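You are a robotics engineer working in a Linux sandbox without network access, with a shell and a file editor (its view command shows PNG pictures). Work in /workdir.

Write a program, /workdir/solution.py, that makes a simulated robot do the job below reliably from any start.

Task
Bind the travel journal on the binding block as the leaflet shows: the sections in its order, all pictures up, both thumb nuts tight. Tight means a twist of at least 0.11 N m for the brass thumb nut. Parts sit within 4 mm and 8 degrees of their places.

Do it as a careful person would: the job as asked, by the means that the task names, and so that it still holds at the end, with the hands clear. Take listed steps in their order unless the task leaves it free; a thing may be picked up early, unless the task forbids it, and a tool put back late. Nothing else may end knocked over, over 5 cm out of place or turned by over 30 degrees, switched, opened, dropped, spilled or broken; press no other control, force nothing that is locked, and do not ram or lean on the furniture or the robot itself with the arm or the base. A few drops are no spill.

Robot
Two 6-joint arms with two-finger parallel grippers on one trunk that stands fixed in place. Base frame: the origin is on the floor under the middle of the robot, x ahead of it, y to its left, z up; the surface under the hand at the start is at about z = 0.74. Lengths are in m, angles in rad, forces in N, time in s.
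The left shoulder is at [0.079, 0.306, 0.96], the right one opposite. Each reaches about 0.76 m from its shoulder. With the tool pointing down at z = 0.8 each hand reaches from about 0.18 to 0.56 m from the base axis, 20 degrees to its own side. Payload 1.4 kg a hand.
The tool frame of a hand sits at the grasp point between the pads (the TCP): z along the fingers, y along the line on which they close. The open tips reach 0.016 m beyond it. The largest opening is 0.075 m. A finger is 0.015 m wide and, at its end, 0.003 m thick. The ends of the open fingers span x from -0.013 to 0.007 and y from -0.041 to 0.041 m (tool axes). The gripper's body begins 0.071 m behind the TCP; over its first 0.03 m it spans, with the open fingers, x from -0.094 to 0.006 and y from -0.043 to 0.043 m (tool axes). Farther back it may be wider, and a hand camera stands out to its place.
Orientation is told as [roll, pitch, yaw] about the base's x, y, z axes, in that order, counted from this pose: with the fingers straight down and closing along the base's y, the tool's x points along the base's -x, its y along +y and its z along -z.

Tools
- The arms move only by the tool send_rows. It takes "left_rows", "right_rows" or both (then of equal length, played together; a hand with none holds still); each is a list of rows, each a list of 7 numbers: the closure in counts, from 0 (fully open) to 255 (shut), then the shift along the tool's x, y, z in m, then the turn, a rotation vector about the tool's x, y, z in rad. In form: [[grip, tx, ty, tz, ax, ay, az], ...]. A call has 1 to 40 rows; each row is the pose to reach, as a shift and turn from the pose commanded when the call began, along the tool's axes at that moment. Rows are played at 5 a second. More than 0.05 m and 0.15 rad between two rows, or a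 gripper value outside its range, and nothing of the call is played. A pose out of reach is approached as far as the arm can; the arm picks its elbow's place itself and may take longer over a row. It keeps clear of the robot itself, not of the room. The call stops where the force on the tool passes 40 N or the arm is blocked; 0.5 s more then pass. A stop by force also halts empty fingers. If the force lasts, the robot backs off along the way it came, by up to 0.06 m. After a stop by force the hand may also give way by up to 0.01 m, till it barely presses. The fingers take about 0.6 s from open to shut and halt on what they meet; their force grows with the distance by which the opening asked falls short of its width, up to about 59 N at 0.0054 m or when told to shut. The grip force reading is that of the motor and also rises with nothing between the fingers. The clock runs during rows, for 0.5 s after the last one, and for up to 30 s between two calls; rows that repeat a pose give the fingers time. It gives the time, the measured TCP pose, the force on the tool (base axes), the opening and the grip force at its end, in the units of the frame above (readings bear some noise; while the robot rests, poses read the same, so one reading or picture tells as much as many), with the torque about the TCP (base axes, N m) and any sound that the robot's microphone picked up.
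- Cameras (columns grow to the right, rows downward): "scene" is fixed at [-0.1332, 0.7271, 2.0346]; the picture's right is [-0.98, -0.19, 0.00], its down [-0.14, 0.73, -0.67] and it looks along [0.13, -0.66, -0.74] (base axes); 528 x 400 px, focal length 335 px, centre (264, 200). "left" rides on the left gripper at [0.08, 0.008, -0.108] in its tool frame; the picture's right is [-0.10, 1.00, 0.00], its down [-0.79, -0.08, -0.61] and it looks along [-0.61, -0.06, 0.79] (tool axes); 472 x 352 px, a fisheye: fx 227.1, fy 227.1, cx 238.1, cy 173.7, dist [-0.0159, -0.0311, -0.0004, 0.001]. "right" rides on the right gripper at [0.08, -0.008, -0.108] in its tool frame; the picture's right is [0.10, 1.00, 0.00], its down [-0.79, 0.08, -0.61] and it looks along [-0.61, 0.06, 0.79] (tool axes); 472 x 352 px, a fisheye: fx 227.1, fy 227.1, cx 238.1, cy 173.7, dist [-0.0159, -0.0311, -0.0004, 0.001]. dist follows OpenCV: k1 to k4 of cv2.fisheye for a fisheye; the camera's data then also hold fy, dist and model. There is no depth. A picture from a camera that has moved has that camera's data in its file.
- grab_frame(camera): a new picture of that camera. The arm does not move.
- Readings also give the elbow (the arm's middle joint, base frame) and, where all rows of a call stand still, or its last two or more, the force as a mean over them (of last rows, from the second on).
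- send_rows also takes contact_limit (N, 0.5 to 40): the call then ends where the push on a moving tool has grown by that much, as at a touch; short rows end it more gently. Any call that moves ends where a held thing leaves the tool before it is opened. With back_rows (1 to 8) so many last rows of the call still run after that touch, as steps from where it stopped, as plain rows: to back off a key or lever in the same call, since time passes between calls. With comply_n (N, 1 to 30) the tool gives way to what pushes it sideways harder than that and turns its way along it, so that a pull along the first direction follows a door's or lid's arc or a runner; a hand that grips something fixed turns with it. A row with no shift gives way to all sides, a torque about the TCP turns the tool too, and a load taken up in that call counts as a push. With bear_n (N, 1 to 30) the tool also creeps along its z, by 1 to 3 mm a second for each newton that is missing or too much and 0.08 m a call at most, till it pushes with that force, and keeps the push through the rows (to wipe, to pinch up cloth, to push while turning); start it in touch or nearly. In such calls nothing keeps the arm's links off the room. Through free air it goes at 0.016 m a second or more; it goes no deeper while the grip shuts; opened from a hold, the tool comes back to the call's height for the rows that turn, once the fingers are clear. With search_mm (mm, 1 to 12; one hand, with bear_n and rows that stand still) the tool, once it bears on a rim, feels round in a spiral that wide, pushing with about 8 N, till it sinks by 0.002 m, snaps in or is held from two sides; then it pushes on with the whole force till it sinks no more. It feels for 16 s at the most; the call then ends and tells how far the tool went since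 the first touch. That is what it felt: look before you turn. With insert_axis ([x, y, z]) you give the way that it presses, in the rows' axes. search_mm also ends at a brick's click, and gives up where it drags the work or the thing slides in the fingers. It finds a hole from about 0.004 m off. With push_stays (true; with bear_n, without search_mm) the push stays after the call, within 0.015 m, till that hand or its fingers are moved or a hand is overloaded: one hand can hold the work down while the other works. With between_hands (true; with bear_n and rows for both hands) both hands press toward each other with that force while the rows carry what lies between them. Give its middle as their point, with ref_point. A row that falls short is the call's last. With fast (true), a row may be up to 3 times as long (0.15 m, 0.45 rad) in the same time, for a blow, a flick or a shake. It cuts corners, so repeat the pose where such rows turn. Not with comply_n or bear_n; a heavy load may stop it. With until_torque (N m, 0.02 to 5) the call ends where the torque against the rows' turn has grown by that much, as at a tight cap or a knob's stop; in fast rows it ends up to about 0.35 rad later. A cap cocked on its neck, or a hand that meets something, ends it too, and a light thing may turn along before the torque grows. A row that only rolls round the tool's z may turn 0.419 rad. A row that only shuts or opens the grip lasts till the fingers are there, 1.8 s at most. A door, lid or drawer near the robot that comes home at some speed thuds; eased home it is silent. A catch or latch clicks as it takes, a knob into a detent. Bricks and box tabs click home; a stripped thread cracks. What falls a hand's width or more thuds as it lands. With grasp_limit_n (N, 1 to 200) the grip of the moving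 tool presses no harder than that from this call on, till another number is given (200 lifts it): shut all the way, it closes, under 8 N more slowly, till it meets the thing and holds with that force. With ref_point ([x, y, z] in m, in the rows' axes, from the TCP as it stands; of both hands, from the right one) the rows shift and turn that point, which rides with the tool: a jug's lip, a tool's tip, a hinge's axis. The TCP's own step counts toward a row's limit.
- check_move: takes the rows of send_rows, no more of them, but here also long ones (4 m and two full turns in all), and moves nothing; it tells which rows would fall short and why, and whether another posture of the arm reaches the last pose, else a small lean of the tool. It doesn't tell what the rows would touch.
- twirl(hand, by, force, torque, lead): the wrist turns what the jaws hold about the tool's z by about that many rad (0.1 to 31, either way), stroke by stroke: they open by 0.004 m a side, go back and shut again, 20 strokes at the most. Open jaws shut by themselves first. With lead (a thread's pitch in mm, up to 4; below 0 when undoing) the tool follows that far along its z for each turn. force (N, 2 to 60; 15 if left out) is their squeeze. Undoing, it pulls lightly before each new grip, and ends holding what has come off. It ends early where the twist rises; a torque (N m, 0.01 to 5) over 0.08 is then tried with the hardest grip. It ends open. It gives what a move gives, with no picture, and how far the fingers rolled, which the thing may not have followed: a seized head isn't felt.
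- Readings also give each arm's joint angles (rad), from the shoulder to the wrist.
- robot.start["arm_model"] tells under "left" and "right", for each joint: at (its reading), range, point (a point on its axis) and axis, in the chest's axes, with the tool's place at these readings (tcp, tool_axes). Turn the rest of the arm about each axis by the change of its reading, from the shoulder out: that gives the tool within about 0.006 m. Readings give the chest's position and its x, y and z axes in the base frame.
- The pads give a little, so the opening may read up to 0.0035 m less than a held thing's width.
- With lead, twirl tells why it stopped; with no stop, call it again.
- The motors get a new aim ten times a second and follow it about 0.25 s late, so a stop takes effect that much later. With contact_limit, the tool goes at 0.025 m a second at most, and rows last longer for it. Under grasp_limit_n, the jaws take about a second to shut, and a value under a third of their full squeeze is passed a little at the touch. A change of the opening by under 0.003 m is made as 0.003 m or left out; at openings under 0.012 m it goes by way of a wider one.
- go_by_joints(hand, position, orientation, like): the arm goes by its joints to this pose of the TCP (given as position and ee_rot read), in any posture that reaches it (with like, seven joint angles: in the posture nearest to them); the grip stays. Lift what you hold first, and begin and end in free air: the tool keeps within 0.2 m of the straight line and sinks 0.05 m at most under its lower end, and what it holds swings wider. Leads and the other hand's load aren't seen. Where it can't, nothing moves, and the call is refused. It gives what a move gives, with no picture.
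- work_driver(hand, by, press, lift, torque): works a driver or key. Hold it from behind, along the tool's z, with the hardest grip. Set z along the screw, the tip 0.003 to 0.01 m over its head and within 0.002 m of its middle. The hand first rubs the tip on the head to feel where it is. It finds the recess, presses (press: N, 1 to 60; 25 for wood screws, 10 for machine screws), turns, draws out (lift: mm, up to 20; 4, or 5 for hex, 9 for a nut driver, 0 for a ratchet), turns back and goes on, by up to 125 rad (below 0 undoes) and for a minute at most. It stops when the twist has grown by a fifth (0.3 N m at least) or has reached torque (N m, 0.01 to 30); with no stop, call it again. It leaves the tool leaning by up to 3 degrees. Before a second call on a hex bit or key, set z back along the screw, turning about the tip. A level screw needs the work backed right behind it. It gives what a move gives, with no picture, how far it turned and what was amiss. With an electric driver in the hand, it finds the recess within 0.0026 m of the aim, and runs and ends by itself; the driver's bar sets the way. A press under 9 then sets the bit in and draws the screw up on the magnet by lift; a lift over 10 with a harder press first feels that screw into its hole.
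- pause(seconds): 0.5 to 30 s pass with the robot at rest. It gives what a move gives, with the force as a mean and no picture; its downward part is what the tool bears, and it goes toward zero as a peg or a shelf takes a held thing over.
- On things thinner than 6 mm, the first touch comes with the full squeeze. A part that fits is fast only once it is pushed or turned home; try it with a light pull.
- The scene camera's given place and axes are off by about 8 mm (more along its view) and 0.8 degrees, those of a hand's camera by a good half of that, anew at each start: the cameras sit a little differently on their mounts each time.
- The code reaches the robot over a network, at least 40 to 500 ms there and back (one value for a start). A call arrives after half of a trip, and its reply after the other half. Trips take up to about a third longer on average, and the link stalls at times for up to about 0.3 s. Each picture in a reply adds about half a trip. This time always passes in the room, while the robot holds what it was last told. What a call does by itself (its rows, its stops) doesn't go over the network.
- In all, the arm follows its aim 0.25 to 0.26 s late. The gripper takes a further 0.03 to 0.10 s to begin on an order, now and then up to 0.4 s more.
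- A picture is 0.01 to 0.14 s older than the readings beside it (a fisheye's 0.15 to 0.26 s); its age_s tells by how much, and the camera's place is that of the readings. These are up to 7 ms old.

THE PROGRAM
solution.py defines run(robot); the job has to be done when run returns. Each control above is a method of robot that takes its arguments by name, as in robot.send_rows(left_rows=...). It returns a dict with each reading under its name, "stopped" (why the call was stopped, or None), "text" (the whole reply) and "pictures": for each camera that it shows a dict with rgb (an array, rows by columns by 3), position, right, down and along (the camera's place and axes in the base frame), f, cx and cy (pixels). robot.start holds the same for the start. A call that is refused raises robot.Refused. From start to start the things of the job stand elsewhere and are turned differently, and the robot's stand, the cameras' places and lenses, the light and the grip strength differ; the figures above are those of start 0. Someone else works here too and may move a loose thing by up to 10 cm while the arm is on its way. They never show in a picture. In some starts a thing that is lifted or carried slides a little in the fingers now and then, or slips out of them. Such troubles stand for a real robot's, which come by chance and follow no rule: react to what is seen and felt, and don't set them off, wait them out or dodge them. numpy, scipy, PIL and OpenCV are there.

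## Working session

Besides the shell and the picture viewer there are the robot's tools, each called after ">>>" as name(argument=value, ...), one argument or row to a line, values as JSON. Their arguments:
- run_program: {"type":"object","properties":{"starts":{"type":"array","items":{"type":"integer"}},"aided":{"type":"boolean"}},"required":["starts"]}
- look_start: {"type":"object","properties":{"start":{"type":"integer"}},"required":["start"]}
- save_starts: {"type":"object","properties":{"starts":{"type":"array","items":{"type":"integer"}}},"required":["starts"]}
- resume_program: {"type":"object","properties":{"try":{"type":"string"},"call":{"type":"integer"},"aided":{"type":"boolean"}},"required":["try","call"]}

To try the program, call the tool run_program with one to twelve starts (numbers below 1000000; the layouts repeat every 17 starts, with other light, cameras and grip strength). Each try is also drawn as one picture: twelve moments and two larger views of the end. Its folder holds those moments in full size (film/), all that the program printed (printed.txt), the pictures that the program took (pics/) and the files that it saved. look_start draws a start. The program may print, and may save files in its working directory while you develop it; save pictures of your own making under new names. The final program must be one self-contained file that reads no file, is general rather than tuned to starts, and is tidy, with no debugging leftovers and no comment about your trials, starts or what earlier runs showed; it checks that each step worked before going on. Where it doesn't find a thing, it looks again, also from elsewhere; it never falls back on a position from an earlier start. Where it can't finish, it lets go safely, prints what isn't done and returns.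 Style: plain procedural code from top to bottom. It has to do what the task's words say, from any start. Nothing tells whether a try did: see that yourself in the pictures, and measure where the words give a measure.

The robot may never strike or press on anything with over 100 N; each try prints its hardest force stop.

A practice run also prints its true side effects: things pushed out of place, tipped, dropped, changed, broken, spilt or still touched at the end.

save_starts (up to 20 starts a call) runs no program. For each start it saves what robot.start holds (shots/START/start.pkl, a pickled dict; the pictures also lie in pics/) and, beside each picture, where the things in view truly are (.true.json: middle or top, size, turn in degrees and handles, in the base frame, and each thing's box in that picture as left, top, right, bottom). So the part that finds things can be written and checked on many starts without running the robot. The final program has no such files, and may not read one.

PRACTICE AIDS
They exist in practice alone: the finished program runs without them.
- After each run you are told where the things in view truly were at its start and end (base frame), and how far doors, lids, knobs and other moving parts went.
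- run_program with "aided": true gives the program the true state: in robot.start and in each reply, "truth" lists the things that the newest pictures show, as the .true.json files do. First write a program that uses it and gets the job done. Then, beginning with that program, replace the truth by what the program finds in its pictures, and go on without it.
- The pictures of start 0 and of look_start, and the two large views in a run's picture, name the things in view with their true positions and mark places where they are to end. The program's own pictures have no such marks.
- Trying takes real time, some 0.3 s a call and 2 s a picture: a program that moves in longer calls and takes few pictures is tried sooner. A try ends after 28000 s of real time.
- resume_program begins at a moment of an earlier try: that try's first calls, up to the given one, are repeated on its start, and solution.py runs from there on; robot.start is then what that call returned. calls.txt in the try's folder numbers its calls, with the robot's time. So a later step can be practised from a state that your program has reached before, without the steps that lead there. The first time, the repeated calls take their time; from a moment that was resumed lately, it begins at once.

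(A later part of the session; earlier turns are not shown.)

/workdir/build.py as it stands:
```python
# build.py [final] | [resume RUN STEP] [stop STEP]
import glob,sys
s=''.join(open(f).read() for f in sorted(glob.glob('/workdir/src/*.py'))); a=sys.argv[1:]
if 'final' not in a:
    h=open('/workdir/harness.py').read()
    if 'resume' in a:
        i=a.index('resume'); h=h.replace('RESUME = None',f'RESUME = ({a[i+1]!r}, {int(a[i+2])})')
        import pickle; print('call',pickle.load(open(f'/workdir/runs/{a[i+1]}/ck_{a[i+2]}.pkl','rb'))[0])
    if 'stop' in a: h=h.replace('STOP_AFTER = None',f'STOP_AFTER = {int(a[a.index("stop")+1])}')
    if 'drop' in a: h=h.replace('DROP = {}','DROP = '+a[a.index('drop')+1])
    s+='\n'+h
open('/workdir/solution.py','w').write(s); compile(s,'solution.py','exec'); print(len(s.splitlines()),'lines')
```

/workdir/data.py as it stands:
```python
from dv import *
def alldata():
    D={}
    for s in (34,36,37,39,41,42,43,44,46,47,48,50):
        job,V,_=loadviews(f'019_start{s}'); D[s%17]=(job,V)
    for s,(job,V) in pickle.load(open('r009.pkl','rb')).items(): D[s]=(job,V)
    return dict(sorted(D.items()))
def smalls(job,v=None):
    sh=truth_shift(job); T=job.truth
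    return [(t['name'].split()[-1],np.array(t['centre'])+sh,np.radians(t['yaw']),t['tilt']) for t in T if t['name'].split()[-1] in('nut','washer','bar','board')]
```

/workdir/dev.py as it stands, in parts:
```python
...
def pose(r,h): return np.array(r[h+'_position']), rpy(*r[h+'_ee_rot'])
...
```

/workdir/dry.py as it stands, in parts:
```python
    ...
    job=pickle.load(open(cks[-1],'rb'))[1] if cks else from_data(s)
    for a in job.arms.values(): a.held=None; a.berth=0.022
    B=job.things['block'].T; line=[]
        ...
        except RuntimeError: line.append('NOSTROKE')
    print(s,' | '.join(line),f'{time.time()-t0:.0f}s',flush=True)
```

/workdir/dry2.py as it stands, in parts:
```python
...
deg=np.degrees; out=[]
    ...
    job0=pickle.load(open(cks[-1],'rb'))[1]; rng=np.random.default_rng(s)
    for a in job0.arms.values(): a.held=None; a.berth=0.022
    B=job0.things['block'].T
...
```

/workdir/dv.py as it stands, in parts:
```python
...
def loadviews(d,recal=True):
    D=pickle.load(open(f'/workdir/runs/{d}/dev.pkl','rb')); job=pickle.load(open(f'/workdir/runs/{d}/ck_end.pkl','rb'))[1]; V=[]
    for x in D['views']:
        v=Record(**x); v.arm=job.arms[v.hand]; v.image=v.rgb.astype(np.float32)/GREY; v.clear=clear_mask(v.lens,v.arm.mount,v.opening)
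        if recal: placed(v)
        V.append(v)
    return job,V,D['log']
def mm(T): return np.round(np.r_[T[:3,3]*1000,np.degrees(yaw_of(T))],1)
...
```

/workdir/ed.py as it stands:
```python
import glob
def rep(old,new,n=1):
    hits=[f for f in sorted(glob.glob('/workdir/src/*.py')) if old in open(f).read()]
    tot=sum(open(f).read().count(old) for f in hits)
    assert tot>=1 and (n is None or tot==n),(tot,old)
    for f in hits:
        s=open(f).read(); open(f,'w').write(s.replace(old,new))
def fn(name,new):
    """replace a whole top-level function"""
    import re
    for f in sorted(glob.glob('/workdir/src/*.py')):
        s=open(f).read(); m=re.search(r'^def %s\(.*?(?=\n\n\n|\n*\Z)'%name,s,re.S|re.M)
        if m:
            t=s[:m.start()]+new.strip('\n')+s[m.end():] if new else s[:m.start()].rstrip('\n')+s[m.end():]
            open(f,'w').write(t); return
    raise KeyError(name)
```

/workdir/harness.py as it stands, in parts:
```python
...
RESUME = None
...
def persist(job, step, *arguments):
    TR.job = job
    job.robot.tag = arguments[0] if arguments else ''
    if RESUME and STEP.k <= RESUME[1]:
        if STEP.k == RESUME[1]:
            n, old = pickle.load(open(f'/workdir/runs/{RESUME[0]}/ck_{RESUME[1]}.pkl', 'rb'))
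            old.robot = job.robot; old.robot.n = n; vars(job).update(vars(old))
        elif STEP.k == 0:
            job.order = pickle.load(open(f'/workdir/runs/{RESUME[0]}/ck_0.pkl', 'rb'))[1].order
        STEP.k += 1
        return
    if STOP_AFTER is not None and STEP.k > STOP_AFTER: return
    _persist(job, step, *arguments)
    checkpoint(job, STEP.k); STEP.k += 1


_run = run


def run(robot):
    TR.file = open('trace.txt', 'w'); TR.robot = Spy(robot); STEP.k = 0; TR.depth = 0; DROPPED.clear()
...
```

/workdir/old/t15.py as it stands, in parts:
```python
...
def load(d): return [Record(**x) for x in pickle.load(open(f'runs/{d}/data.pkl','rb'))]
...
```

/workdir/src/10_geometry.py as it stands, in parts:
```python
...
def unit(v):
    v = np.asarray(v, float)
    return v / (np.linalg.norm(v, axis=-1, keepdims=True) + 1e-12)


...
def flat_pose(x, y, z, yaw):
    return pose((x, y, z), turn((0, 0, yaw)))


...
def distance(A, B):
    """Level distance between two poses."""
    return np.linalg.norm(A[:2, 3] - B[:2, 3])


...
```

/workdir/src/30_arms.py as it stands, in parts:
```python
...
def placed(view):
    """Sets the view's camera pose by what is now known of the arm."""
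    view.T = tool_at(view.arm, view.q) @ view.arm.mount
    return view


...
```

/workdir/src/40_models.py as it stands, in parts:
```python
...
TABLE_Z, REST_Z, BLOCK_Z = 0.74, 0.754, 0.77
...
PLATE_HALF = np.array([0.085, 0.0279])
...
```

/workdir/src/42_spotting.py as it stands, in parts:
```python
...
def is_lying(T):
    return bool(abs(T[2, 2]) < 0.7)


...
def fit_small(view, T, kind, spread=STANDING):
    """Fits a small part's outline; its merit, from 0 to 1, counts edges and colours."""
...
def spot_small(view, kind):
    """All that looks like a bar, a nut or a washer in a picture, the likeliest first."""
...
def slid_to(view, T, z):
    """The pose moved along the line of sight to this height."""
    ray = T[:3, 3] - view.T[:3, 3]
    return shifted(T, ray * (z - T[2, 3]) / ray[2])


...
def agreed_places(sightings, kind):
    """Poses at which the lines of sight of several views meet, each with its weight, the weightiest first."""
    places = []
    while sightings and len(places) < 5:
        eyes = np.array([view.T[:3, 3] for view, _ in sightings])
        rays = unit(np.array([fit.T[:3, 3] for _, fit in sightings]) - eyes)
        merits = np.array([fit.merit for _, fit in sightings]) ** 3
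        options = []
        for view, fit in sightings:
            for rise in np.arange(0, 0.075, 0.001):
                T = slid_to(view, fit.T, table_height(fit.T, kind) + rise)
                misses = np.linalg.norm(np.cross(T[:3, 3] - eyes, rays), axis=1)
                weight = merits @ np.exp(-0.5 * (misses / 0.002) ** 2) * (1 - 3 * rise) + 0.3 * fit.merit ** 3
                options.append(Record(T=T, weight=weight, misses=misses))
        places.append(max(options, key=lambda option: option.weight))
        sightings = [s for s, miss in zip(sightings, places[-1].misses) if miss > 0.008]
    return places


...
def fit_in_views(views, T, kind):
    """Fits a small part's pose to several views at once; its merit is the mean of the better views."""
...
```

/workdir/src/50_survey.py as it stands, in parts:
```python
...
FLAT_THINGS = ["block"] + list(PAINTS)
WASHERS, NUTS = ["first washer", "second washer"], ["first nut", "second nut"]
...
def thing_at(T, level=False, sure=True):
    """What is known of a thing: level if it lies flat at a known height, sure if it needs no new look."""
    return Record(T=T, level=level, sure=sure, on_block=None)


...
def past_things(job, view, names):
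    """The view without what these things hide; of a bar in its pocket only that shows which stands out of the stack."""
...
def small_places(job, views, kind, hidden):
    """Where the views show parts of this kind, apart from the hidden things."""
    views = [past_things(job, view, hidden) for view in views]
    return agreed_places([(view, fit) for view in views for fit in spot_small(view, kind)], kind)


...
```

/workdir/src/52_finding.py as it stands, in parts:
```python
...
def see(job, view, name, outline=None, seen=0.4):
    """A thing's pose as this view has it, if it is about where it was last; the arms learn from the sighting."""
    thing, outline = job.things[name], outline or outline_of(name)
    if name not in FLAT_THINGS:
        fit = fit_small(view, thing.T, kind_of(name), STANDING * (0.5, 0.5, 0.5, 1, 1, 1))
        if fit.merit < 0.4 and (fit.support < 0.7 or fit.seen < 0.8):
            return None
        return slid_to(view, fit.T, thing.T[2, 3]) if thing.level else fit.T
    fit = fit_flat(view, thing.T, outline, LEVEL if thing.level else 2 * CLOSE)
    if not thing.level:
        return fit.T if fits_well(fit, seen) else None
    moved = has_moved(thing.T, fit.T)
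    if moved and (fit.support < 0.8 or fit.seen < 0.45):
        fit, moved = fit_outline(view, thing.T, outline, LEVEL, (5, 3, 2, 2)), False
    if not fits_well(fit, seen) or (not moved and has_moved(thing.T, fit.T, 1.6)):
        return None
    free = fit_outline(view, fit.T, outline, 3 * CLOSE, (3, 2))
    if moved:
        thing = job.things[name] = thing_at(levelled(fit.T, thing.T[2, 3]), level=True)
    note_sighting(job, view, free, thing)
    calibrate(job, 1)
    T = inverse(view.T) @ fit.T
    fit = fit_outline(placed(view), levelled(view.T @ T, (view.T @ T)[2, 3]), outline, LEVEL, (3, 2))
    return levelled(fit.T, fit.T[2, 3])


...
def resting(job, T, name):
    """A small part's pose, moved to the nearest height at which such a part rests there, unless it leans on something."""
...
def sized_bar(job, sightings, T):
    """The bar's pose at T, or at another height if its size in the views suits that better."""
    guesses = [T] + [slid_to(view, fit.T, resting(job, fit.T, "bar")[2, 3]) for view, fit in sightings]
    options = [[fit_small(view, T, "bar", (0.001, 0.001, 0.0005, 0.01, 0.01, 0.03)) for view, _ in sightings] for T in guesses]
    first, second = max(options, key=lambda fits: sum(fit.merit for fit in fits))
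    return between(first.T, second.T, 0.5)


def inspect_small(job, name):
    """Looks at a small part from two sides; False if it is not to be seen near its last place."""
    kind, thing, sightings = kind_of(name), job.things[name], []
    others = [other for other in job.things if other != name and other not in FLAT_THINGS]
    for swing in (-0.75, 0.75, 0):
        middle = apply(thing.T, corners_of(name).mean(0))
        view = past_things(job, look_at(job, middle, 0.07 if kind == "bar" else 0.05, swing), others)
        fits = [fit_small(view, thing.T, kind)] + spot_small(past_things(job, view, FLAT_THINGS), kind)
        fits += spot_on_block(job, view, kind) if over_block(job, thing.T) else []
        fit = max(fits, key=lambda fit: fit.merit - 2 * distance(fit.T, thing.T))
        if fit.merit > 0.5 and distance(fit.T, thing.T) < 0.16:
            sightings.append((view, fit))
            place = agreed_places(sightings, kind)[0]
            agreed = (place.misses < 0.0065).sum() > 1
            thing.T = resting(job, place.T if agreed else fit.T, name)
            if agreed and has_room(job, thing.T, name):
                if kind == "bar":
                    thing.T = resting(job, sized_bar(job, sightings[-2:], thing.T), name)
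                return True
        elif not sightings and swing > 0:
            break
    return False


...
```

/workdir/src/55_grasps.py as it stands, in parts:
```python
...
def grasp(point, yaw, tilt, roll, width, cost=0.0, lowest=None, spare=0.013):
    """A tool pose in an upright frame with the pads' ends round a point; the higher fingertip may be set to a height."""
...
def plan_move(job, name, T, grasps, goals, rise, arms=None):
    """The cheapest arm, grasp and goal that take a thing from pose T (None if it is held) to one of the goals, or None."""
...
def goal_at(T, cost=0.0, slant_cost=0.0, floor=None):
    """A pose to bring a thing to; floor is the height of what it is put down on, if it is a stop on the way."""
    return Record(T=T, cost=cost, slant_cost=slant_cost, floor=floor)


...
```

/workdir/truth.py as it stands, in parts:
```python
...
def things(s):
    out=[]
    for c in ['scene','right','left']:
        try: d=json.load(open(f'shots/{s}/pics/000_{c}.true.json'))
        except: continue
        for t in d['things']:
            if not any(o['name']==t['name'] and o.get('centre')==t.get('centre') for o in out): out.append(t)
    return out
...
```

```bash
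cd /workdir && cat > e40.py <<'EOF'
from ed import *
rep('''        return slid_to(view, fit.T, thing.T[2, 3]) if thing.level else fit.T
''','''        T = pose(fit.T[:3, 3], thing.T[:3, :3]) if name in WASHERS else fit.T
        return slid_to(view, T, thing.T[2, 3]) if thing.level else T
''')
rep('''                    thing.T = resting(job, sized_bar(job, sightings[-2:], thing.T), name)
                return True
''','''                    thing.T = resting(job, sized_bar(job, sightings[-2:], thing.T), name)
                elif any(is_lying(fit.T) for _, fit in sightings):
                    thing.T = resting(job, ring_stance([view for view, _ in sightings], thing.T, kind), name)
                return True
''')
rep('''def inspect_small(job, name):''','''def ring_stance(views, T, kind):
    """The stance, upright or on its side and turned whichever way, in which a nut or washer at T suits the views best."""
    guesses = [pose(T[:3, 3])] + [flat_pose(*T[:3, 3], yaw) @ LYING_RING for yaw in np.arange(8) * np.pi / 8]
    return max((fit_in_views(views, guess, kind) for guess in guesses), key=lambda fit: fit.merit).T


def inspect_small(job, name):''')
EOF
python e40.py; sed -n 95,182p src/50_survey.py
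```

```text
        gains = np.clip(TABLE_PAINT / GREY / np.median(table, 0), 0.82, 1.22)
        arm.gains = arm.gains * gains
        for view in views:
            view.image = balanced(view.image, gains)


def survey_views(job, offset=(0, 0, 0)):
    views = []
    for arm in job.arms.values():
        arm.gap, own = FULL_OPENING, []
        for T in survey_poses(arm.hand):
            travel(job, arm, within_reach(arm, shifted(T, offset)))
            own.append(look(job, arm))
        if not job.things:
            balance_colours(arm, own)
        views += own
    return views


def past_load(view):
    """The view without what the held thing hides."""
    held = view.arm.held
    return view if held is None else without(view, apply(tool_at(view.arm, view.q) @ held.T, corners_of(held.name)))


def past_things(job, view, names):
    """The view without what these things hide; of a bar in its pocket only that shows which stands out of the stack."""
    for name in names:
        thing = job.things[name]
        covered = BLOCK_Z + stack_height(job) if name == "bar" and thing.on_block is not None else 0
        for box in boxes_of(name):
            corners = apply(thing.T, box_corners(*box))
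            if corners[:, 2].max() > covered:
                view = without(view, np.maximum(corners, (-9, -9, covered)))
    return view


def small_places(job, views, kind, hidden):
    """Where the views show parts of this kind, apart from the hidden things."""
    views = [past_things(job, view, hidden) for view in views]
    return agreed_places([(view, fit) for view in views for fit in spot_small(view, kind)], kind)


def read_order(job, views):
    """The sections from the bottom up, by the numbered colours on the block."""
    names, misses = list(SECTION_PAINTS), np.zeros((len(SWATCHES), len(SECTION_PAINTS)))
    for view in views:
        fit = fit_outline(view, job.things["block"].T, outline_of("block"), CLOSE, (4, 2.5, 2))
        for k, swatch in enumerate(SWATCHES if fit.support > 0.6 else ()):
            points = apply(fit.T, swatch + patch(-0.003, 0.003, -0.002, 0.002, 0.002))
            colour = colour_at(view, points)
            if colour is not None and np.linalg.norm(points[0] - view.T[:3, 3]) < 0.33:
                unlike = paint_misses(colour)
                misses[k] += [np.log1p(unlike[name]) for name in names]
    if (misses.sum(1) == 0).any():
        raise RuntimeError("the order of the sections cannot be read")
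    return [names[k] for k in linear_sum_assignment(misses)[1]]


def survey(job):
    """Calibrates the arms and finds the things."""
    for arm in job.arms.values():
        pin_command(job, arm)
    for arm in job.arms.values():
        learn_mount(job, arm)
    views = []
    for offset in ((0, 0, 0), (0.05, -0.04, 0.02), (-0.03, 0.05, -0.01)):
        views += survey_views(job, offset)
        if len(job.things) < 5:
            calibrate_roughly(job, views)
        place_flat_things(job, views)
        missing = [name for name in FLAT_THINGS if name not in job.things]
        if not missing:
            break
    if missing:
        raise RuntimeError("not found: " + ", ".join(missing))
    job.rests = {name: levelled(job.things[name].T, REST_Z) for name in PAINTS}
    for view in views:
        note_bare_table(job, placed(view))
    for kind, names in (("bar", ["bar"]), ("nut", NUTS), ("washer", WASHERS)):
        for name, place in zip(names, small_places(job, views, kind, list(job.things))):
            job.things[name] = thing_at(place.T, sure=False)
    job.order = read_order(job, views + [look_at(job, job.things["block"].T[:3, 3], 0.08)])


def new_job(robot):
    return Record(robot=robot, arms={hand: new_arm(hand, robot.start) for hand in HANDS}, sightings=[],
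                  errors=np.zeros(30), things={}, rests={}, bare=np.zeros(TABLE_POINTS.shape[:2]), failed_grasps=[], handled=set())
```

```bash
cd /workdir && cat > t65.py <<'EOF'
from dv import *
for d in sorted(glob.glob('runs/035_start*')):
    d=d[5:]; job,V,log=loadviews(d,False); n0,j0=pickle.load(open(f'runs/{d}/ck_0.pkl','rb')); j0.handled=set()
    old={n:j0.things.pop(n) for n in NUTS+WASHERS if n in j0.things}
    S=[v for v in V if v.n<=n0 and v.tag.startswith('survey_views')]
    for v in S: v.arm=j0.arms[v.hand]; placed(v)
    tr={}
    for v in V:
        if v.n<=n0:
            for t in v.truth or []:
                if 'washer' in t['name'] or 'nut' in t['name']: tr[tuple(np.round(t['centre'],3))]=t['name']
    line=[]; t0=time.time()
    for kind,names in (('nut',NUTS),('washer',WASHERS)):
        P=small_places(j0,S,kind,list(j0.things))
        for name,p in zip(names,P): j0.things[name]=thing_at(p.T)
        C=np.array([c for c,n in tr.items() if kind in n])
        line.append(kind+' '+' '.join('%s%.1f/%.0f'%('L'*is_lying(p.T),p.weight,1e3*np.linalg.norm(C-p.T[:3,3],axis=1).min()) for p in P[:4]))
    print(d[4:],' | '.join(line),'%.0fs'%(time.time()-t0),flush=True)
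    out=[]
    for v in V:
        if v.tag.startswith('look_at') and 'washer' in v.tag and v.tag.split(':')[1] in v.things:
            name=v.tag.split(':')[1]; job.things={k:thing_at(T) for k,T in v.things.items()}; T=v.things[name]
            view=past_things(job,v,[o for o in job.things if o!=name and o not in FLAT_THINGS])
            fits=[fit_small(view,T,'washer')]+spot_small(past_things(job,view,FLAT_THINGS),'washer')
            f=max(fits,key=lambda f:f.merit-2*distance(f.T,T)); C=np.array([t['centre'] for t in v.truth if 'washer' in t['name']]+[(0,0,0)])
            ray=unit(f.T[:3,3]-v.T[:3,3]); out.append('%s%.2f/%.0f'%('L'*is_lying(f.T),f.merit,1e3*np.linalg.norm(np.cross(C-f.T[:3,3],ray),axis=1).min()))
    print('    ',' '.join(out[:16]),flush=True); del V,log
EOF
python t65.py
```

```text
start51 nut 2.4/1 2.0/1 L0.1/108 0.1/88 | washer 2.2/2 1.6/2 L0.6/502 L0.6/308 7s
     0.88/1 0.91/2 L0.88/2 L0.82/0 L0.83/0 L0.95/1 L0.72/1 L0.84/0 L0.74/3 L0.87/2 L0.89/1 0.70/4 0.52/50 L0.68/1 L0.90/1 L0.86/2
start52 nut 2.4/1 L1.7/1 L0.2/76 L0.1/440 | washer 3.0/1 1.8/1 L0.7/223 0.6/371 8s
     0.97/1 1.00/1 1.00/1 1.00/2
start53 nut 2.4/1 1.7/3 | washer 1.8/1 1.3/2 L1.0/199 L0.8/78 8s
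     0.97/1 1.00/1 0.88/2 0.94/1 0.91/1 0.94/1
start54 nut 3.7/1 2.4/1 0.1/554 L0.1/143 | washer 2.9/1 2.2/2 L0.7/477 L0.6/215 7s
     1.00/1 1.00/1 1.00/2 1.00/1
start55 nut 3.0/2 2.0/2 L0.2/507 L0.2/561 | washer 4.8/4 3.1/4 L0.9/439 L0.7/246 8s
     0.88/0 0.94/1 0.91/2 0.82/2 0.88/1 0.91/3 0.76/1 0.85/1
start57 nut 3.7/1 0.9/1 0.3/431 L0.2/161 | washer 3.6/1 1.7/1 L1.2/541 L0.9/539 7s
     1.00/1 1.00/1 1.00/1 1.00/1
start61 nut 3.3/1 1.6/1 L0.2/178 0.1/200 | washer 3.1/1 1.3/18 L0.8/724 L0.8/616 7s
     1.00/0 1.00/1 0.97/1 1.00/0
start62 nut 2.3/3 1.7/7 0.6/389 L0.5/178 | washer 2.8/4 2.0/3 L1.0/583 L1.0/605 8s
     1.00/2 1.00/3 1.00/3 1.00/3 1.00/3 1.00/3 1.00/3 1.00/3 0.58/68 L0.64/60 L0.54/91 L0.65/70 L0.36/2
start65 nut 2.9/1 2.3/3 0.5/505 0.1/404 | washer 2.6/1 1.7/1 L0.8/556 L0.5/538 7s
     1.00/1 1.00/2 0.97/2 1.00/2
start67 nut 2.5/2 2.2/3 0.6/456 L0.1/171 | washer 3.8/3 3.3/2 L1.4/486 0.6/254 9s
     0.94/2 1.00/2 0.97/1 1.00/1 0.88/2 1.00/2
```

```bash
cd /workdir && cat > e41.py <<'EOF'
from ed import *
rep('''        merits = np.array([fit.merit for _, fit in sightings]) ** 3
        options = []
        for view, fit in sightings:
''','''        merits = np.array([fit.merit ** 3 * (0.5 if kind == "washer" and is_lying(fit.T) else 1) for _, fit in sightings])
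        options = []
        for (view, fit), merit in zip(sightings, merits):
''')
rep('''(1 - 3 * rise) + 0.3 * fit.merit ** 3''','''(1 - 3 * rise) + 0.3 * merit''')
EOF
python e41.py; sed -i 's/    for a in job.arms.values(): a.held=None; a.berth=0.022/    job.handled=set()\n&/' dry.py; sed -i 's/    for a in job0.arms.values(): a.held=None; a.berth=0.022/    job0.handled=set(WASHERS)\n&/; s/rng.choice(\[0,90\]) if kind==.nut. else 0/rng.choice([0,90])/' dry2.py
sed -i 's/old.robot = job.robot; old.robot.n = n;/vars(old).setdefault("handled", set()); old.robot = job.robot; old.robot.n = n;/' harness.py
python - <<'EOF'
s=open('/workdir/dry.py').read()
s=s.replace("    print(s,' | '.join(line)","""    width=2*PLATE_HALF[1]
    G=[grasp((-0.035,0,0.012),yaw,tilt,roll,width,abs(tilt)+20*abs(roll),-0.001,spare=0.019) for yaw in (0,np.pi) for tilt in np.radians((-24,-12,0,12,24,33)) for roll in (0,-0.03,0.03)]
    goals=[goal_at(B@pose((way,0,0)),12*(0.09-way)) for way in np.arange(0,0.091,0.015)]
    p=plan_move(job,'front',B,G,goals,0.045); line.append('SQ:'+('NONE' if p is None else '%s t%.0f way%.0f'%(p.arm.hand[0],deg(p.grasp.tilt),1e3*distance(p.goal.T,B))))
    print(s,' | '.join(line)""")
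open('/workdir/dry.py','w').write(s)
EOF
(python dry.py 0 1 2 3 4 5 6 7 8 > d1.txt 2>&1 &  python dry.py 9 10 11 12 13 14 15 16 > d2.txt 2>&1; wait); cat d1.txt d2.txt | cut -c1-420
```

```text
0 ba:>R4.1[u0,t48,r0] (0.52,0.00) L1.3 | te:hook:green105/18 hook:blue122/30 hook:teal140/54 L1.7 | pi:hook:pink50/21 R0.9 | fr:hook:front30/42 hook:front10/48 R3.8[u73,t-33,r6] | wa:>R2.5[u0,t0,r0] (0.35,0.06) L1.8 | wa:>R2.0 (0.35,0.06) L1.1 | nu:>R2.8[u0,t10,r0] (0.37,-0.05) L1.1 | nu:>R2.0 (0.35,0.06) L0.6 | lt35:2.0 | lt28:2.5 | SQ:r t33 way90 3s
1 ba:>R1.5 (0.42,0.02) L0.1 | nu:>R2.3[u0,t-30,r-0] (0.34,0.07) L0.0 | lt0:4.1 | lt0:4.1 | SQ:l t12 way90 3s
2 ba:>R2.9[u0,t24,r0] (0.51,0.01) L1.0 | te:hook:green75/0 hook:blue80/9 hook:teal90/30 L1.8 | pi:hook:pink85/24 R1.5 | fr:hook:front40/39 L3.9[u-73,t39,r6] | wa:>R2.2[u0,t0,r0] (0.36,0.01) L1.2 | wa:>R1.7 (0.36,0.01) L0.6 | nu:>R2.1 (0.36,0.01) L0.8 | nu:>R2.9[u0,t43,r0] (0.36,0.01) L0.3 | lt28:2.0 | lt14:2.6 | SQ:r t33 way90 3s
3 ba:>R1.8 (0.45,0.01) L0.1 | fr:hook:front40/27 hook:front35/30 hook:front40/27 L1.0 | wa:>R1.4 (0.35,0.00) L0.3 | wa:>R1.4 (0.35,0.00) L0.3 | nu:>R1.9 (0.35,0.00) L0.1 | nu:>R1.6 (0.35,0.00) L0.0 | lt7:4.0 | lt0:4.1 | SQ:l t0 way90 3s
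4 ba:>R5.1[u0,t50,r-0] (0.45,0.16L) >L4.2[u0,t50,r0] (0.35,-0.18) L1.7 | wa:>R1.5 (0.32,-0.04) L1.2 | wa:>R1.9 (0.32,-0.04) L1.2 | nu:>R1.4 (0.32,-0.04) L0.1 | lt0:4.1 | lt0:4.1 | SQ:l t0 way90 6s
5 ba:>R1.5 (0.37,0.01) L0.0 | ye:hook:teal10/0 hook:blue20/0 hook:green25/0 hook:yello35/42 L0.1 | or:hook:orang40/42 R0.9 | lt0:4.1 | lt0:4.1 | SQ:l t12 way90 2s
6 ba:>R1.6 (0.41,0.07) L0.0 | lt0:4.1 | lt0:4.1 | SQ:l t0 way90 1s
7 ba:>R2.7[u0,t32,r0] (0.51,0.04) L0.5 | te:hook:green60/0 hook:blue70/0 hook:teal75/21 L0.7 | pi:hook:pink60/15 R1.5 | fr:hook:front40/45 hook:front40/48 hook:front40/48 hook:front10/54 hook:front10/48 R2.3[u18,t39,r0] | wa:>R1.9 (0.32,-0.05) L1.4 | wa:>R1.5 (0.32,-0.05) L1.0 | nu:>R1.8 (0.32,-0.05) L0.5 | nu:>R1.5 (0.32,-0.05) L0.2 | lt28:2.5 | lt7:4.0 | SQ:r t33 way90 4s
8 ba:>R2.2[u0,t32,r0] (0.50,0.09) L0.1 | te:hook:green70/0 hook:blue80/3 hook:teal85/21 L0.2 | pi:hook:pink95/24 R1.6 | wa:>R1.4 (0.32,-0.02) L0.7 | wa:>R3.2[u0,t10,r0] (0.32,-0.02) L0.6 | nu:>R2.5[u0,t37,r0] (0.32,-0.02) L0.1 | nu:>R2.5[u0,t37,r0] (0.32,-0.02) L0.0 | lt7:4.0 | lt0:4.1 | SQ:l t12 way90 2s
9 ba:>R2.5[u0,t40,r0] (0.48,0.14) L0.1 | pi:>R3.0[u33,t-33,r0] L0.2 | wa:>R1.4 (0.33,-0.03) L0.5 | wa:>R1.4 (0.33,-0.03) L0.5 | nu:>R1.4 (0.33,-0.03) L0.1 | nu:>R2.1 (0.33,-0.03) L0.0 | lt0:4.1 | lt0:4.1 | SQ:l t0 way90 4s
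10 ba:>R4.5[u0,t32,r0] (0.50,0.10) L0.2 | te:hook:green60/0 hook:blue70/3 hook:teal80/24 L0.3 | pi:hook:pink90/24 R1.8 | fr:hook:front25/24 hook:front40/54 hook:front25/24 L1.2 | wa:>R1.5 (0.37,0.04) L0.4 | wa:>R3.2[u0,t10,r0] (0.37,0.04) L0.3 | nu:>R3.2[u0,t43,r0] (0.37,0.04) L0.1 | nu:>R2.4[u0,t30,r0] (0.37,0.04) L0.1 | lt14:3.9 | lt0:4.1 | SQ:l t0 way90 3s
11 ba:>R2.0 (0.36,0.07) L0.0 | ba:hook:back15/39 hook:back30/51 hook:back15/39 L1.3 | pu:>R2.5[u0,t-24,r0] R0.7 | ye:hook:teal10/0 hook:blue15/0 hook:green20/0 hook:yello25/45 L1.0 | re:>R2.3[u-18,t-12,r0] R0.7 | or:hook:orang25/45 >R3.1[u-18,t12,r0] R0.7 | nu:>R2.6[u0,t-30,r0] (0.40,-0.14) R0.0 | nu:>R2.6[u0,t43,r0] (0.29,-0.02) R0.1 | lt0:4.1 | lt0:4.1 | SQ:l t0 way90 5s
12 ba:>R2.5[u0,t-16,r0] (0.46,0.07) L0.1 | wa:>R1.4 (0.36,0.02) L0.3 | wa:>R1.4 (0.36,0.02) L0.3 | nu:>R1.4 (0.36,0.02) L0.0 | nu:>R2.4[u0,t30,r0] (0.36,0.02) L0.0 | lt0:4.1 | lt0:4.1 | SQ:l t0 way90 3s
13 ba:>R2.7[u0,t32,r0] (0.52,0.07) L0.4 | te:hook:green65/0 hook:blue75/3 hook:teal80/24 L0.5 | pi:hook:pink110/27 R1.9 | fr:hook:front40/33 hook:front40/51 hook:front40/33 hook:front10/42 hook:front10/57 L2.1 | wa:>R1.6 (0.35,-0.01) L0.7 | wa:>R1.4 (0.35,-0.01) L0.3 | nu:>R3.0[u0,t43,r0] (0.35,-0.01) L0.3 | nu:>R1.4 (0.35,-0.01) L0.1 | lt14:2.6 | lt7:4.0 | SQ:l t0 way90 4s
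14 ba:>R1.5 (0.41,0.03) L0.0 | lt0:4.1 | lt0:4.1 | SQ:l t12 way90 1s
15 ba:>R2.8[u0,t32,r0] (0.52,0.04) L0.6 | te:hook:green50/0 hook:blue60/0 hook:teal65/21 L0.7 | pi:hook:pink85/24 R1.7 | fr:hook:front35/39 hook:front40/48 hook:front40/48 hook:front10/54 R2.9[u18,t39,r-3] | wa:>R1.9 (0.36,0.03) L1.1 | wa:>R1.5 (0.36,0.03) L0.4 | nu:>R1.5 (0.36,0.03) L0.1 | lt28:2.4 | lt14:3.9 | SQ:r t33 way90 3s
16 ba:>R2.2[u0,t32,r0] (0.40,0.13) L0.0 | wa:>R1.4 (0.36,-0.04) L0.4 | wa:>R1.4 (0.36,-0.04) L0.4 | nu:>R1.4 (0.36,-0.04) L0.0 | lt0:4.1 | lt0:4.1 | SQ:l t0 way90 2s
```

```bash
cd /workdir && (python dry2.py washer 5 0 1 2 3 4 5 6 7 8 > d1.txt 2>&1 &  python dry2.py washer 5 9 10 11 12 13 14 15 16 > d2.txt 2>&1; wait); grep -h "FAIL\|fails\|Error" d1.txt d2.txt | cut -c1-200; grep -h "l-\?90" d1.txt | head -12 | cut -c1-150; python build.py resume 035_start51 11 stop 13; grep -n "checkpoint\|!!" runs/035_start51/trace.txt | tail -8; grep -n "checkpoint\|!!" runs/035_start54/trace.txt | tail -8;  grep -n "checkpoint\|!!" runs/035_start62/trace.txt | tail -14
```

```text
0 1 w0.6 (0.56,-0.14) l-90 h0:  FAIL 2s
3 3 w0.6 (0.51,-0.02) l90 h0:  FAIL 1s
4 0 w0.9 (0.51,0.24) l90 h0:  FAIL 1s
6 1 w1.0 (0.46,0.15) l-90 h0:  FAIL 1s
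fails 4 of 45
9 3 w1.0 (0.49,0.28) l90 h0:  FAIL 2s
10 1 w1.0 (0.56,0.18) l-90 h30:  FAIL 1s
13 0 w0.9 (0.56,0.11) l90 h18:  FAIL 1s
14 1 w1.0 (0.42,0.13) l-90 h30:  FAIL 2s
14 3 w1.0 (0.35,0.09) l90 h30:  FAIL 2s
15 1 w1.0 (0.57,0.08) l-0 h18:  FAIL 0s
fails 6 of 40
0 1 w0.6 (0.56,-0.14) l-90 h0:  FAIL 2s
0 2 w0.0 (0.53,-0.42) l-90 h0: R4.2 (0.32,0.11) L1.8  2s
0 4 w1.0 (0.56,0.05) l90 h30: L7.6 (0.35,0.06)L L2.9 (0.35,0.06) L1.8  3s
1 0 w1.0 (0.45,0.06) l90 h69: L1.9 (0.25,0.12) L0.3  2s
1 4 w0.0 (0.33,-0.38) l90 h0: R2.6 (0.27,0.01) L1.9  2s
2 4 w0.9 (0.51,0.06) l90 h69: L2.6 (0.36,0.01) L1.2  1s
3 3 w0.6 (0.51,-0.02) l90 h0:  FAIL 1s
4 0 w0.9 (0.51,0.24) l90 h0:  FAIL 1s
5 0 w0.0 (0.33,-0.34) l-90 h0: R3.7 (0.49,0.12) L0.3  1s
5 3 w0.5 (0.34,-0.15) l-90 h14: R2.1 (0.49,0.12) L0.3  2s
6 1 w1.0 (0.46,0.15) l-90 h0:  FAIL 1s
6 2 w1.0 (0.44,0.13) l90 h69: L1.9 (0.26,0.06) L0.6  1s
call 405
2937 lines
446: 436   1045  !! put_washer: the left arm was stopped: stopped in row 21 (left hand): the held thing left the tool; the commanded pose is now the measured one
508: 566   1380  !! put_washer: a pose is out of the left arm's reach
516: 616   1478  !! put_washer: a pose is out of the left arm's reach
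535: 662   1575  !! put_washer: there is no way to take the first washer
543: 664   1579  !! put_washer: there is no way to take the first washer
551: 666   1583  !! put_washer: there is no way to take the first washer
554: 670   1592 ## checkpoint 12
555: 670   1592 ## checkpoint end
524: 493   1362  !! tighten: the first nut is not to be seen on its post
533: 499   1380  !! tighten: the first nut is not to be seen on its post
542: 506   1400  !! tighten: the first nut is not to be seen on its post
551: 512   1418  !! tighten: the first nut is not to be seen on its post
560: 518   1436  !! tighten: the first nut is not to be seen on its post
569: 524   1454  !! tighten: the first nut is not to be seen on its post
572: 529   1467 ## checkpoint 17
573: 529   1467 ## checkpoint end
411: 438   1177 ## checkpoint 11
434: 458   1233 ## checkpoint 12
479: 501   1359  !! put_washer: the second washer is not on its post
533: 559   1482 ## checkpoint 13
559: 583   1548 ## checkpoint 14
608: 627   1659 ## checkpoint 15
620: 638   1688 ## checkpoint 16
696: 740   1984 ## checkpoint 17
772: 841   2284 ## checkpoint 18
786: 855   2314 ## checkpoint 19
802: 870   2349 ## checkpoint 20
814: 879   2371 ## checkpoint 21
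817: 883   2383 ## checkpoint 22
818: 883   2383 ## checkpoint end
```

```bash
cd /workdir && mkdir -p runs/x51 && cp runs/035_start51/ck_0.pkl runs/x51/ && python - <<'EOF'
from dv import *
n,job=pickle.load(open('runs/035_start51/ck_12.pkl','rb')); job.handled={'first washer'}; job.failed_grasps=[]
print(n,{k:mm(t.T) for k,t in job.things.items() if 'washer' in k})
pickle.dump((n,job),open('runs/x51/ck_11.pkl','wb'))
EOF
python build.py resume x51 11 stop 16; tail -3 runs/035_start51/calls.txt | cut -c1-150
```

```text
670 {'second washer': array([ 484.8, -388.3,  756.5,   -0. ]), 'first washer': array([748.5,  77.8, 742.5,   0. ])}
call 670
2937 lines
668 1586.2 s pause
669 1590.4 s send_rows
670 1591.8 s send_rows
```

```bash
cd /workdir && python - <<'EOF'
from dv import *
n,job=pickle.load(open('runs/x51/ck_11.pkl','rb')); job.things['first washer']=thing_at(pose((0.43,-0.03,REST_Z)),sure=False)
pickle.dump((n,job),open('runs/x51/ck_11.pkl','wb'))
EOF
```

```text
(no output)
```

>>> resume_program(
  try="035_start51",
  call=670,
  aided=true,
)

```text
start 51: the program crashed; ended at 1592 s after 0 calls; force stops 0; side effects: none; picture: runs/036_start51/film.png
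truly, at the start (base frame, m): binding block middle [0.523, -0.023, 0.755], turned -92.0 degrees; brass post bar middle [0.682, -0.164, 0.77], turned 166.0 degrees; black back cover middle [0.375, -0.048, 0.756], turned -72.0 degrees; purple journal section middle [0.439, -0.26, 0.756], turned -90.0 degrees; yellow journal section middle [0.484, 0.186, 0.756], turned -81.0 degrees; teal journal section middle [0.745, 0.227, 0.756], turned -81.0 degrees; red journal section middle [0.527, -0.26, 0.756], turned -90.0 degrees; green journal section middle [0.571, 0.2, 0.756], turned -81.0 degrees; pink journal section middle [0.615, -0.259, 0.756], turned -90.0 degrees; blue journal section middle [0.658, 0.213, 0.756], turned -81.0 degrees; orange journal section middle [0.351, -0.26, 0.756], turned -90.0 degrees; brown front cover middle [0.644, -0.018, 0.756], turned -100.0 degrees; leather washer middle [0.485, -0.388, 0.758], turned 90.0 degrees; leather washer middle [0.535, -0.388, 0.758], turned 90.0 degrees; brass thumb nut middle [0.52, -0.454, 0.746], turned -93.0 degrees; brass thumb nut middle [0.338, -0.392, 0.746], turned -54.0 degrees
truly, at the end (base frame, m): binding block middle [0.523, -0.023, 0.755], turned -92.0 degrees; brass post bar middle [0.525, 0.05, 0.796], turned 88.0 degrees; black back cover middle [0.521, -0.023, 0.772], turned -93.0 degrees; purple journal section middle [0.523, -0.023, 0.775], turned -93.0 degrees; yellow journal section middle [0.522, -0.022, 0.779], turned -92.0 degrees; teal journal section middle [0.522, -0.023, 0.783], turned -92.0 degrees; red journal section middle [0.524, -0.023, 0.787], turned -92.0 degrees; green journal section middle [0.522, -0.022, 0.791], turned -92.0 degrees; pink journal section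 middle [0.521, -0.023, 0.795], turned -93.0 degrees; blue journal section middle [0.522, -0.023, 0.799], turned -93.0 degrees; orange journal section middle [0.523, -0.023, 0.803], turned -92.0 degrees; brown front cover middle [0.523, -0.023, 0.807], turned -92.0 degrees; leather washer middle [0.485, -0.388, 0.758], turned 90.0 degrees; leather washer middle [0.448, -0.051, 0.748], turned -60.0 degrees; brass thumb nut middle [0.52, -0.454, 0.746], turned -93.0 degrees; brass thumb nut middle [0.338, -0.392, 0.746], turned -54.0 degrees
Traceback (most recent call last):
  File "solution.py", line 2931, in run
    _run(TR.robot)
    ~~~~^^^^^^^^^^
  File "solution.py", line 2754, in run
    job = new_job(robot)
  File "solution.py", line 1566, in new_job
    return Record(robot=robot, arms={hand: new_arm(hand, robot.start) for hand in HANDS}, sightings=[],
                                           ~~~~~~~^^^^^^^^^^^^^^^^^^^
  File "solution.py", line 494, in new_arm
    q, picture = read_joints(start, hand), start["pictures"][hand]
                                           ~~~~~~~~~~~~~~~~~^^^^^^
KeyError: 'left'

Traceback (most recent call last):
  File "solution.py", line 2935, in run
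    pickle.dump(dict(views=TR.robot.views, log=TR.robot.log), open('dev.pkl', 'wb')); checkpoint(TR.job, 'end')
                                                                                                 ^^^^^^
AttributeError: 'types.SimpleNamespace' object has no attribute 'job'
```

```bash
cd /workdir && python - <<'EOF'
s=open('harness.py').read()
s=s.replace("_run = run\n","_run = run\nif RESUME:\n    new_job = lambda robot: Record(robot=robot)\n")
open('harness.py','w').write(s)
EOF
python build.py resume x51 11 stop 16
```

```text
call 670
2939 lines
```

>>> resume_program(
  try="035_start51",
  call=670,
  aided=true,
)

```text
start 51: the program ran to its end; ended at 3153 s after 742 calls; force stops 0; side effects: none; picture: runs/037_start51/film.png
truly, at the start (base frame, m): binding block middle [0.523, -0.023, 0.755], turned -92.0 degrees; brass post bar middle [0.682, -0.164, 0.77], turned 166.0 degrees; black back cover middle [0.375, -0.048, 0.756], turned -72.0 degrees; purple journal section middle [0.439, -0.26, 0.756], turned -90.0 degrees; yellow journal section middle [0.484, 0.186, 0.756], turned -81.0 degrees; teal journal section middle [0.745, 0.227, 0.756], turned -81.0 degrees; red journal section middle [0.527, -0.26, 0.756], turned -90.0 degrees; green journal section middle [0.571, 0.2, 0.756], turned -81.0 degrees; pink journal section middle [0.615, -0.259, 0.756], turned -90.0 degrees; blue journal section middle [0.658, 0.213, 0.756], turned -81.0 degrees; orange journal section middle [0.351, -0.26, 0.756], turned -90.0 degrees; brown front cover middle [0.644, -0.018, 0.756], turned -100.0 degrees; leather washer middle [0.485, -0.388, 0.758], turned 90.0 degrees; leather washer middle [0.535, -0.388,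 0.758], turned 90.0 degrees; brass thumb nut middle [0.52, -0.454, 0.746], turned -93.0 degrees; brass thumb nut middle [0.338, -0.392, 0.746], turned -54.0 degrees
truly, at the end (base frame, m): binding block middle [0.523, -0.023, 0.755], turned -92.0 degrees; black back cover middle [0.522, -0.023, 0.772], turned -93.0 degrees; purple journal section middle [0.523, -0.023, 0.775], turned -93.0 degrees; yellow journal section middle [0.522, -0.022, 0.779], turned -92.0 degrees; teal journal section middle [0.523, -0.023, 0.783], turned -92.0 degrees; red journal section middle [0.524, -0.023, 0.787], turned -92.0 degrees; green journal section middle [0.522, -0.022, 0.791], turned -92.0 degrees; pink journal section middle [0.522, -0.024, 0.795], turned -93.0 degrees; blue journal section middle [0.523, -0.023, 0.799], turned -93.0 degrees; orange journal section middle [0.524, -0.023, 0.803], turned -92.0 degrees; brown front cover middle [0.524, -0.023, 0.807], turned -92.0 degrees; leather washer middle [0.485, -0.388, 0.758], turned 90.0 degrees; leather washer middle [0.325, 0.039, 0.742], turned -83.0 degrees; brass thumb nut middle [0.338, -0.392, 0.746], turned -54.0 degrees; red paint tube middle [0.425, -0.549, 0.75], turned -82.0 degrees; fittings board middle [0.495, -0.388, 0.749], turned -90.0 degrees
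Stopped, as the first washer could not be taken. Not done: the first washer on; the second washer on; the first nut on; the second nut on; the stack evened up; the first nut tight; the second nut tight; the first nut tight; the second nut tight; the stack evened up again.
calls 1412 t 3153 pictures 161 mishaps 6
```

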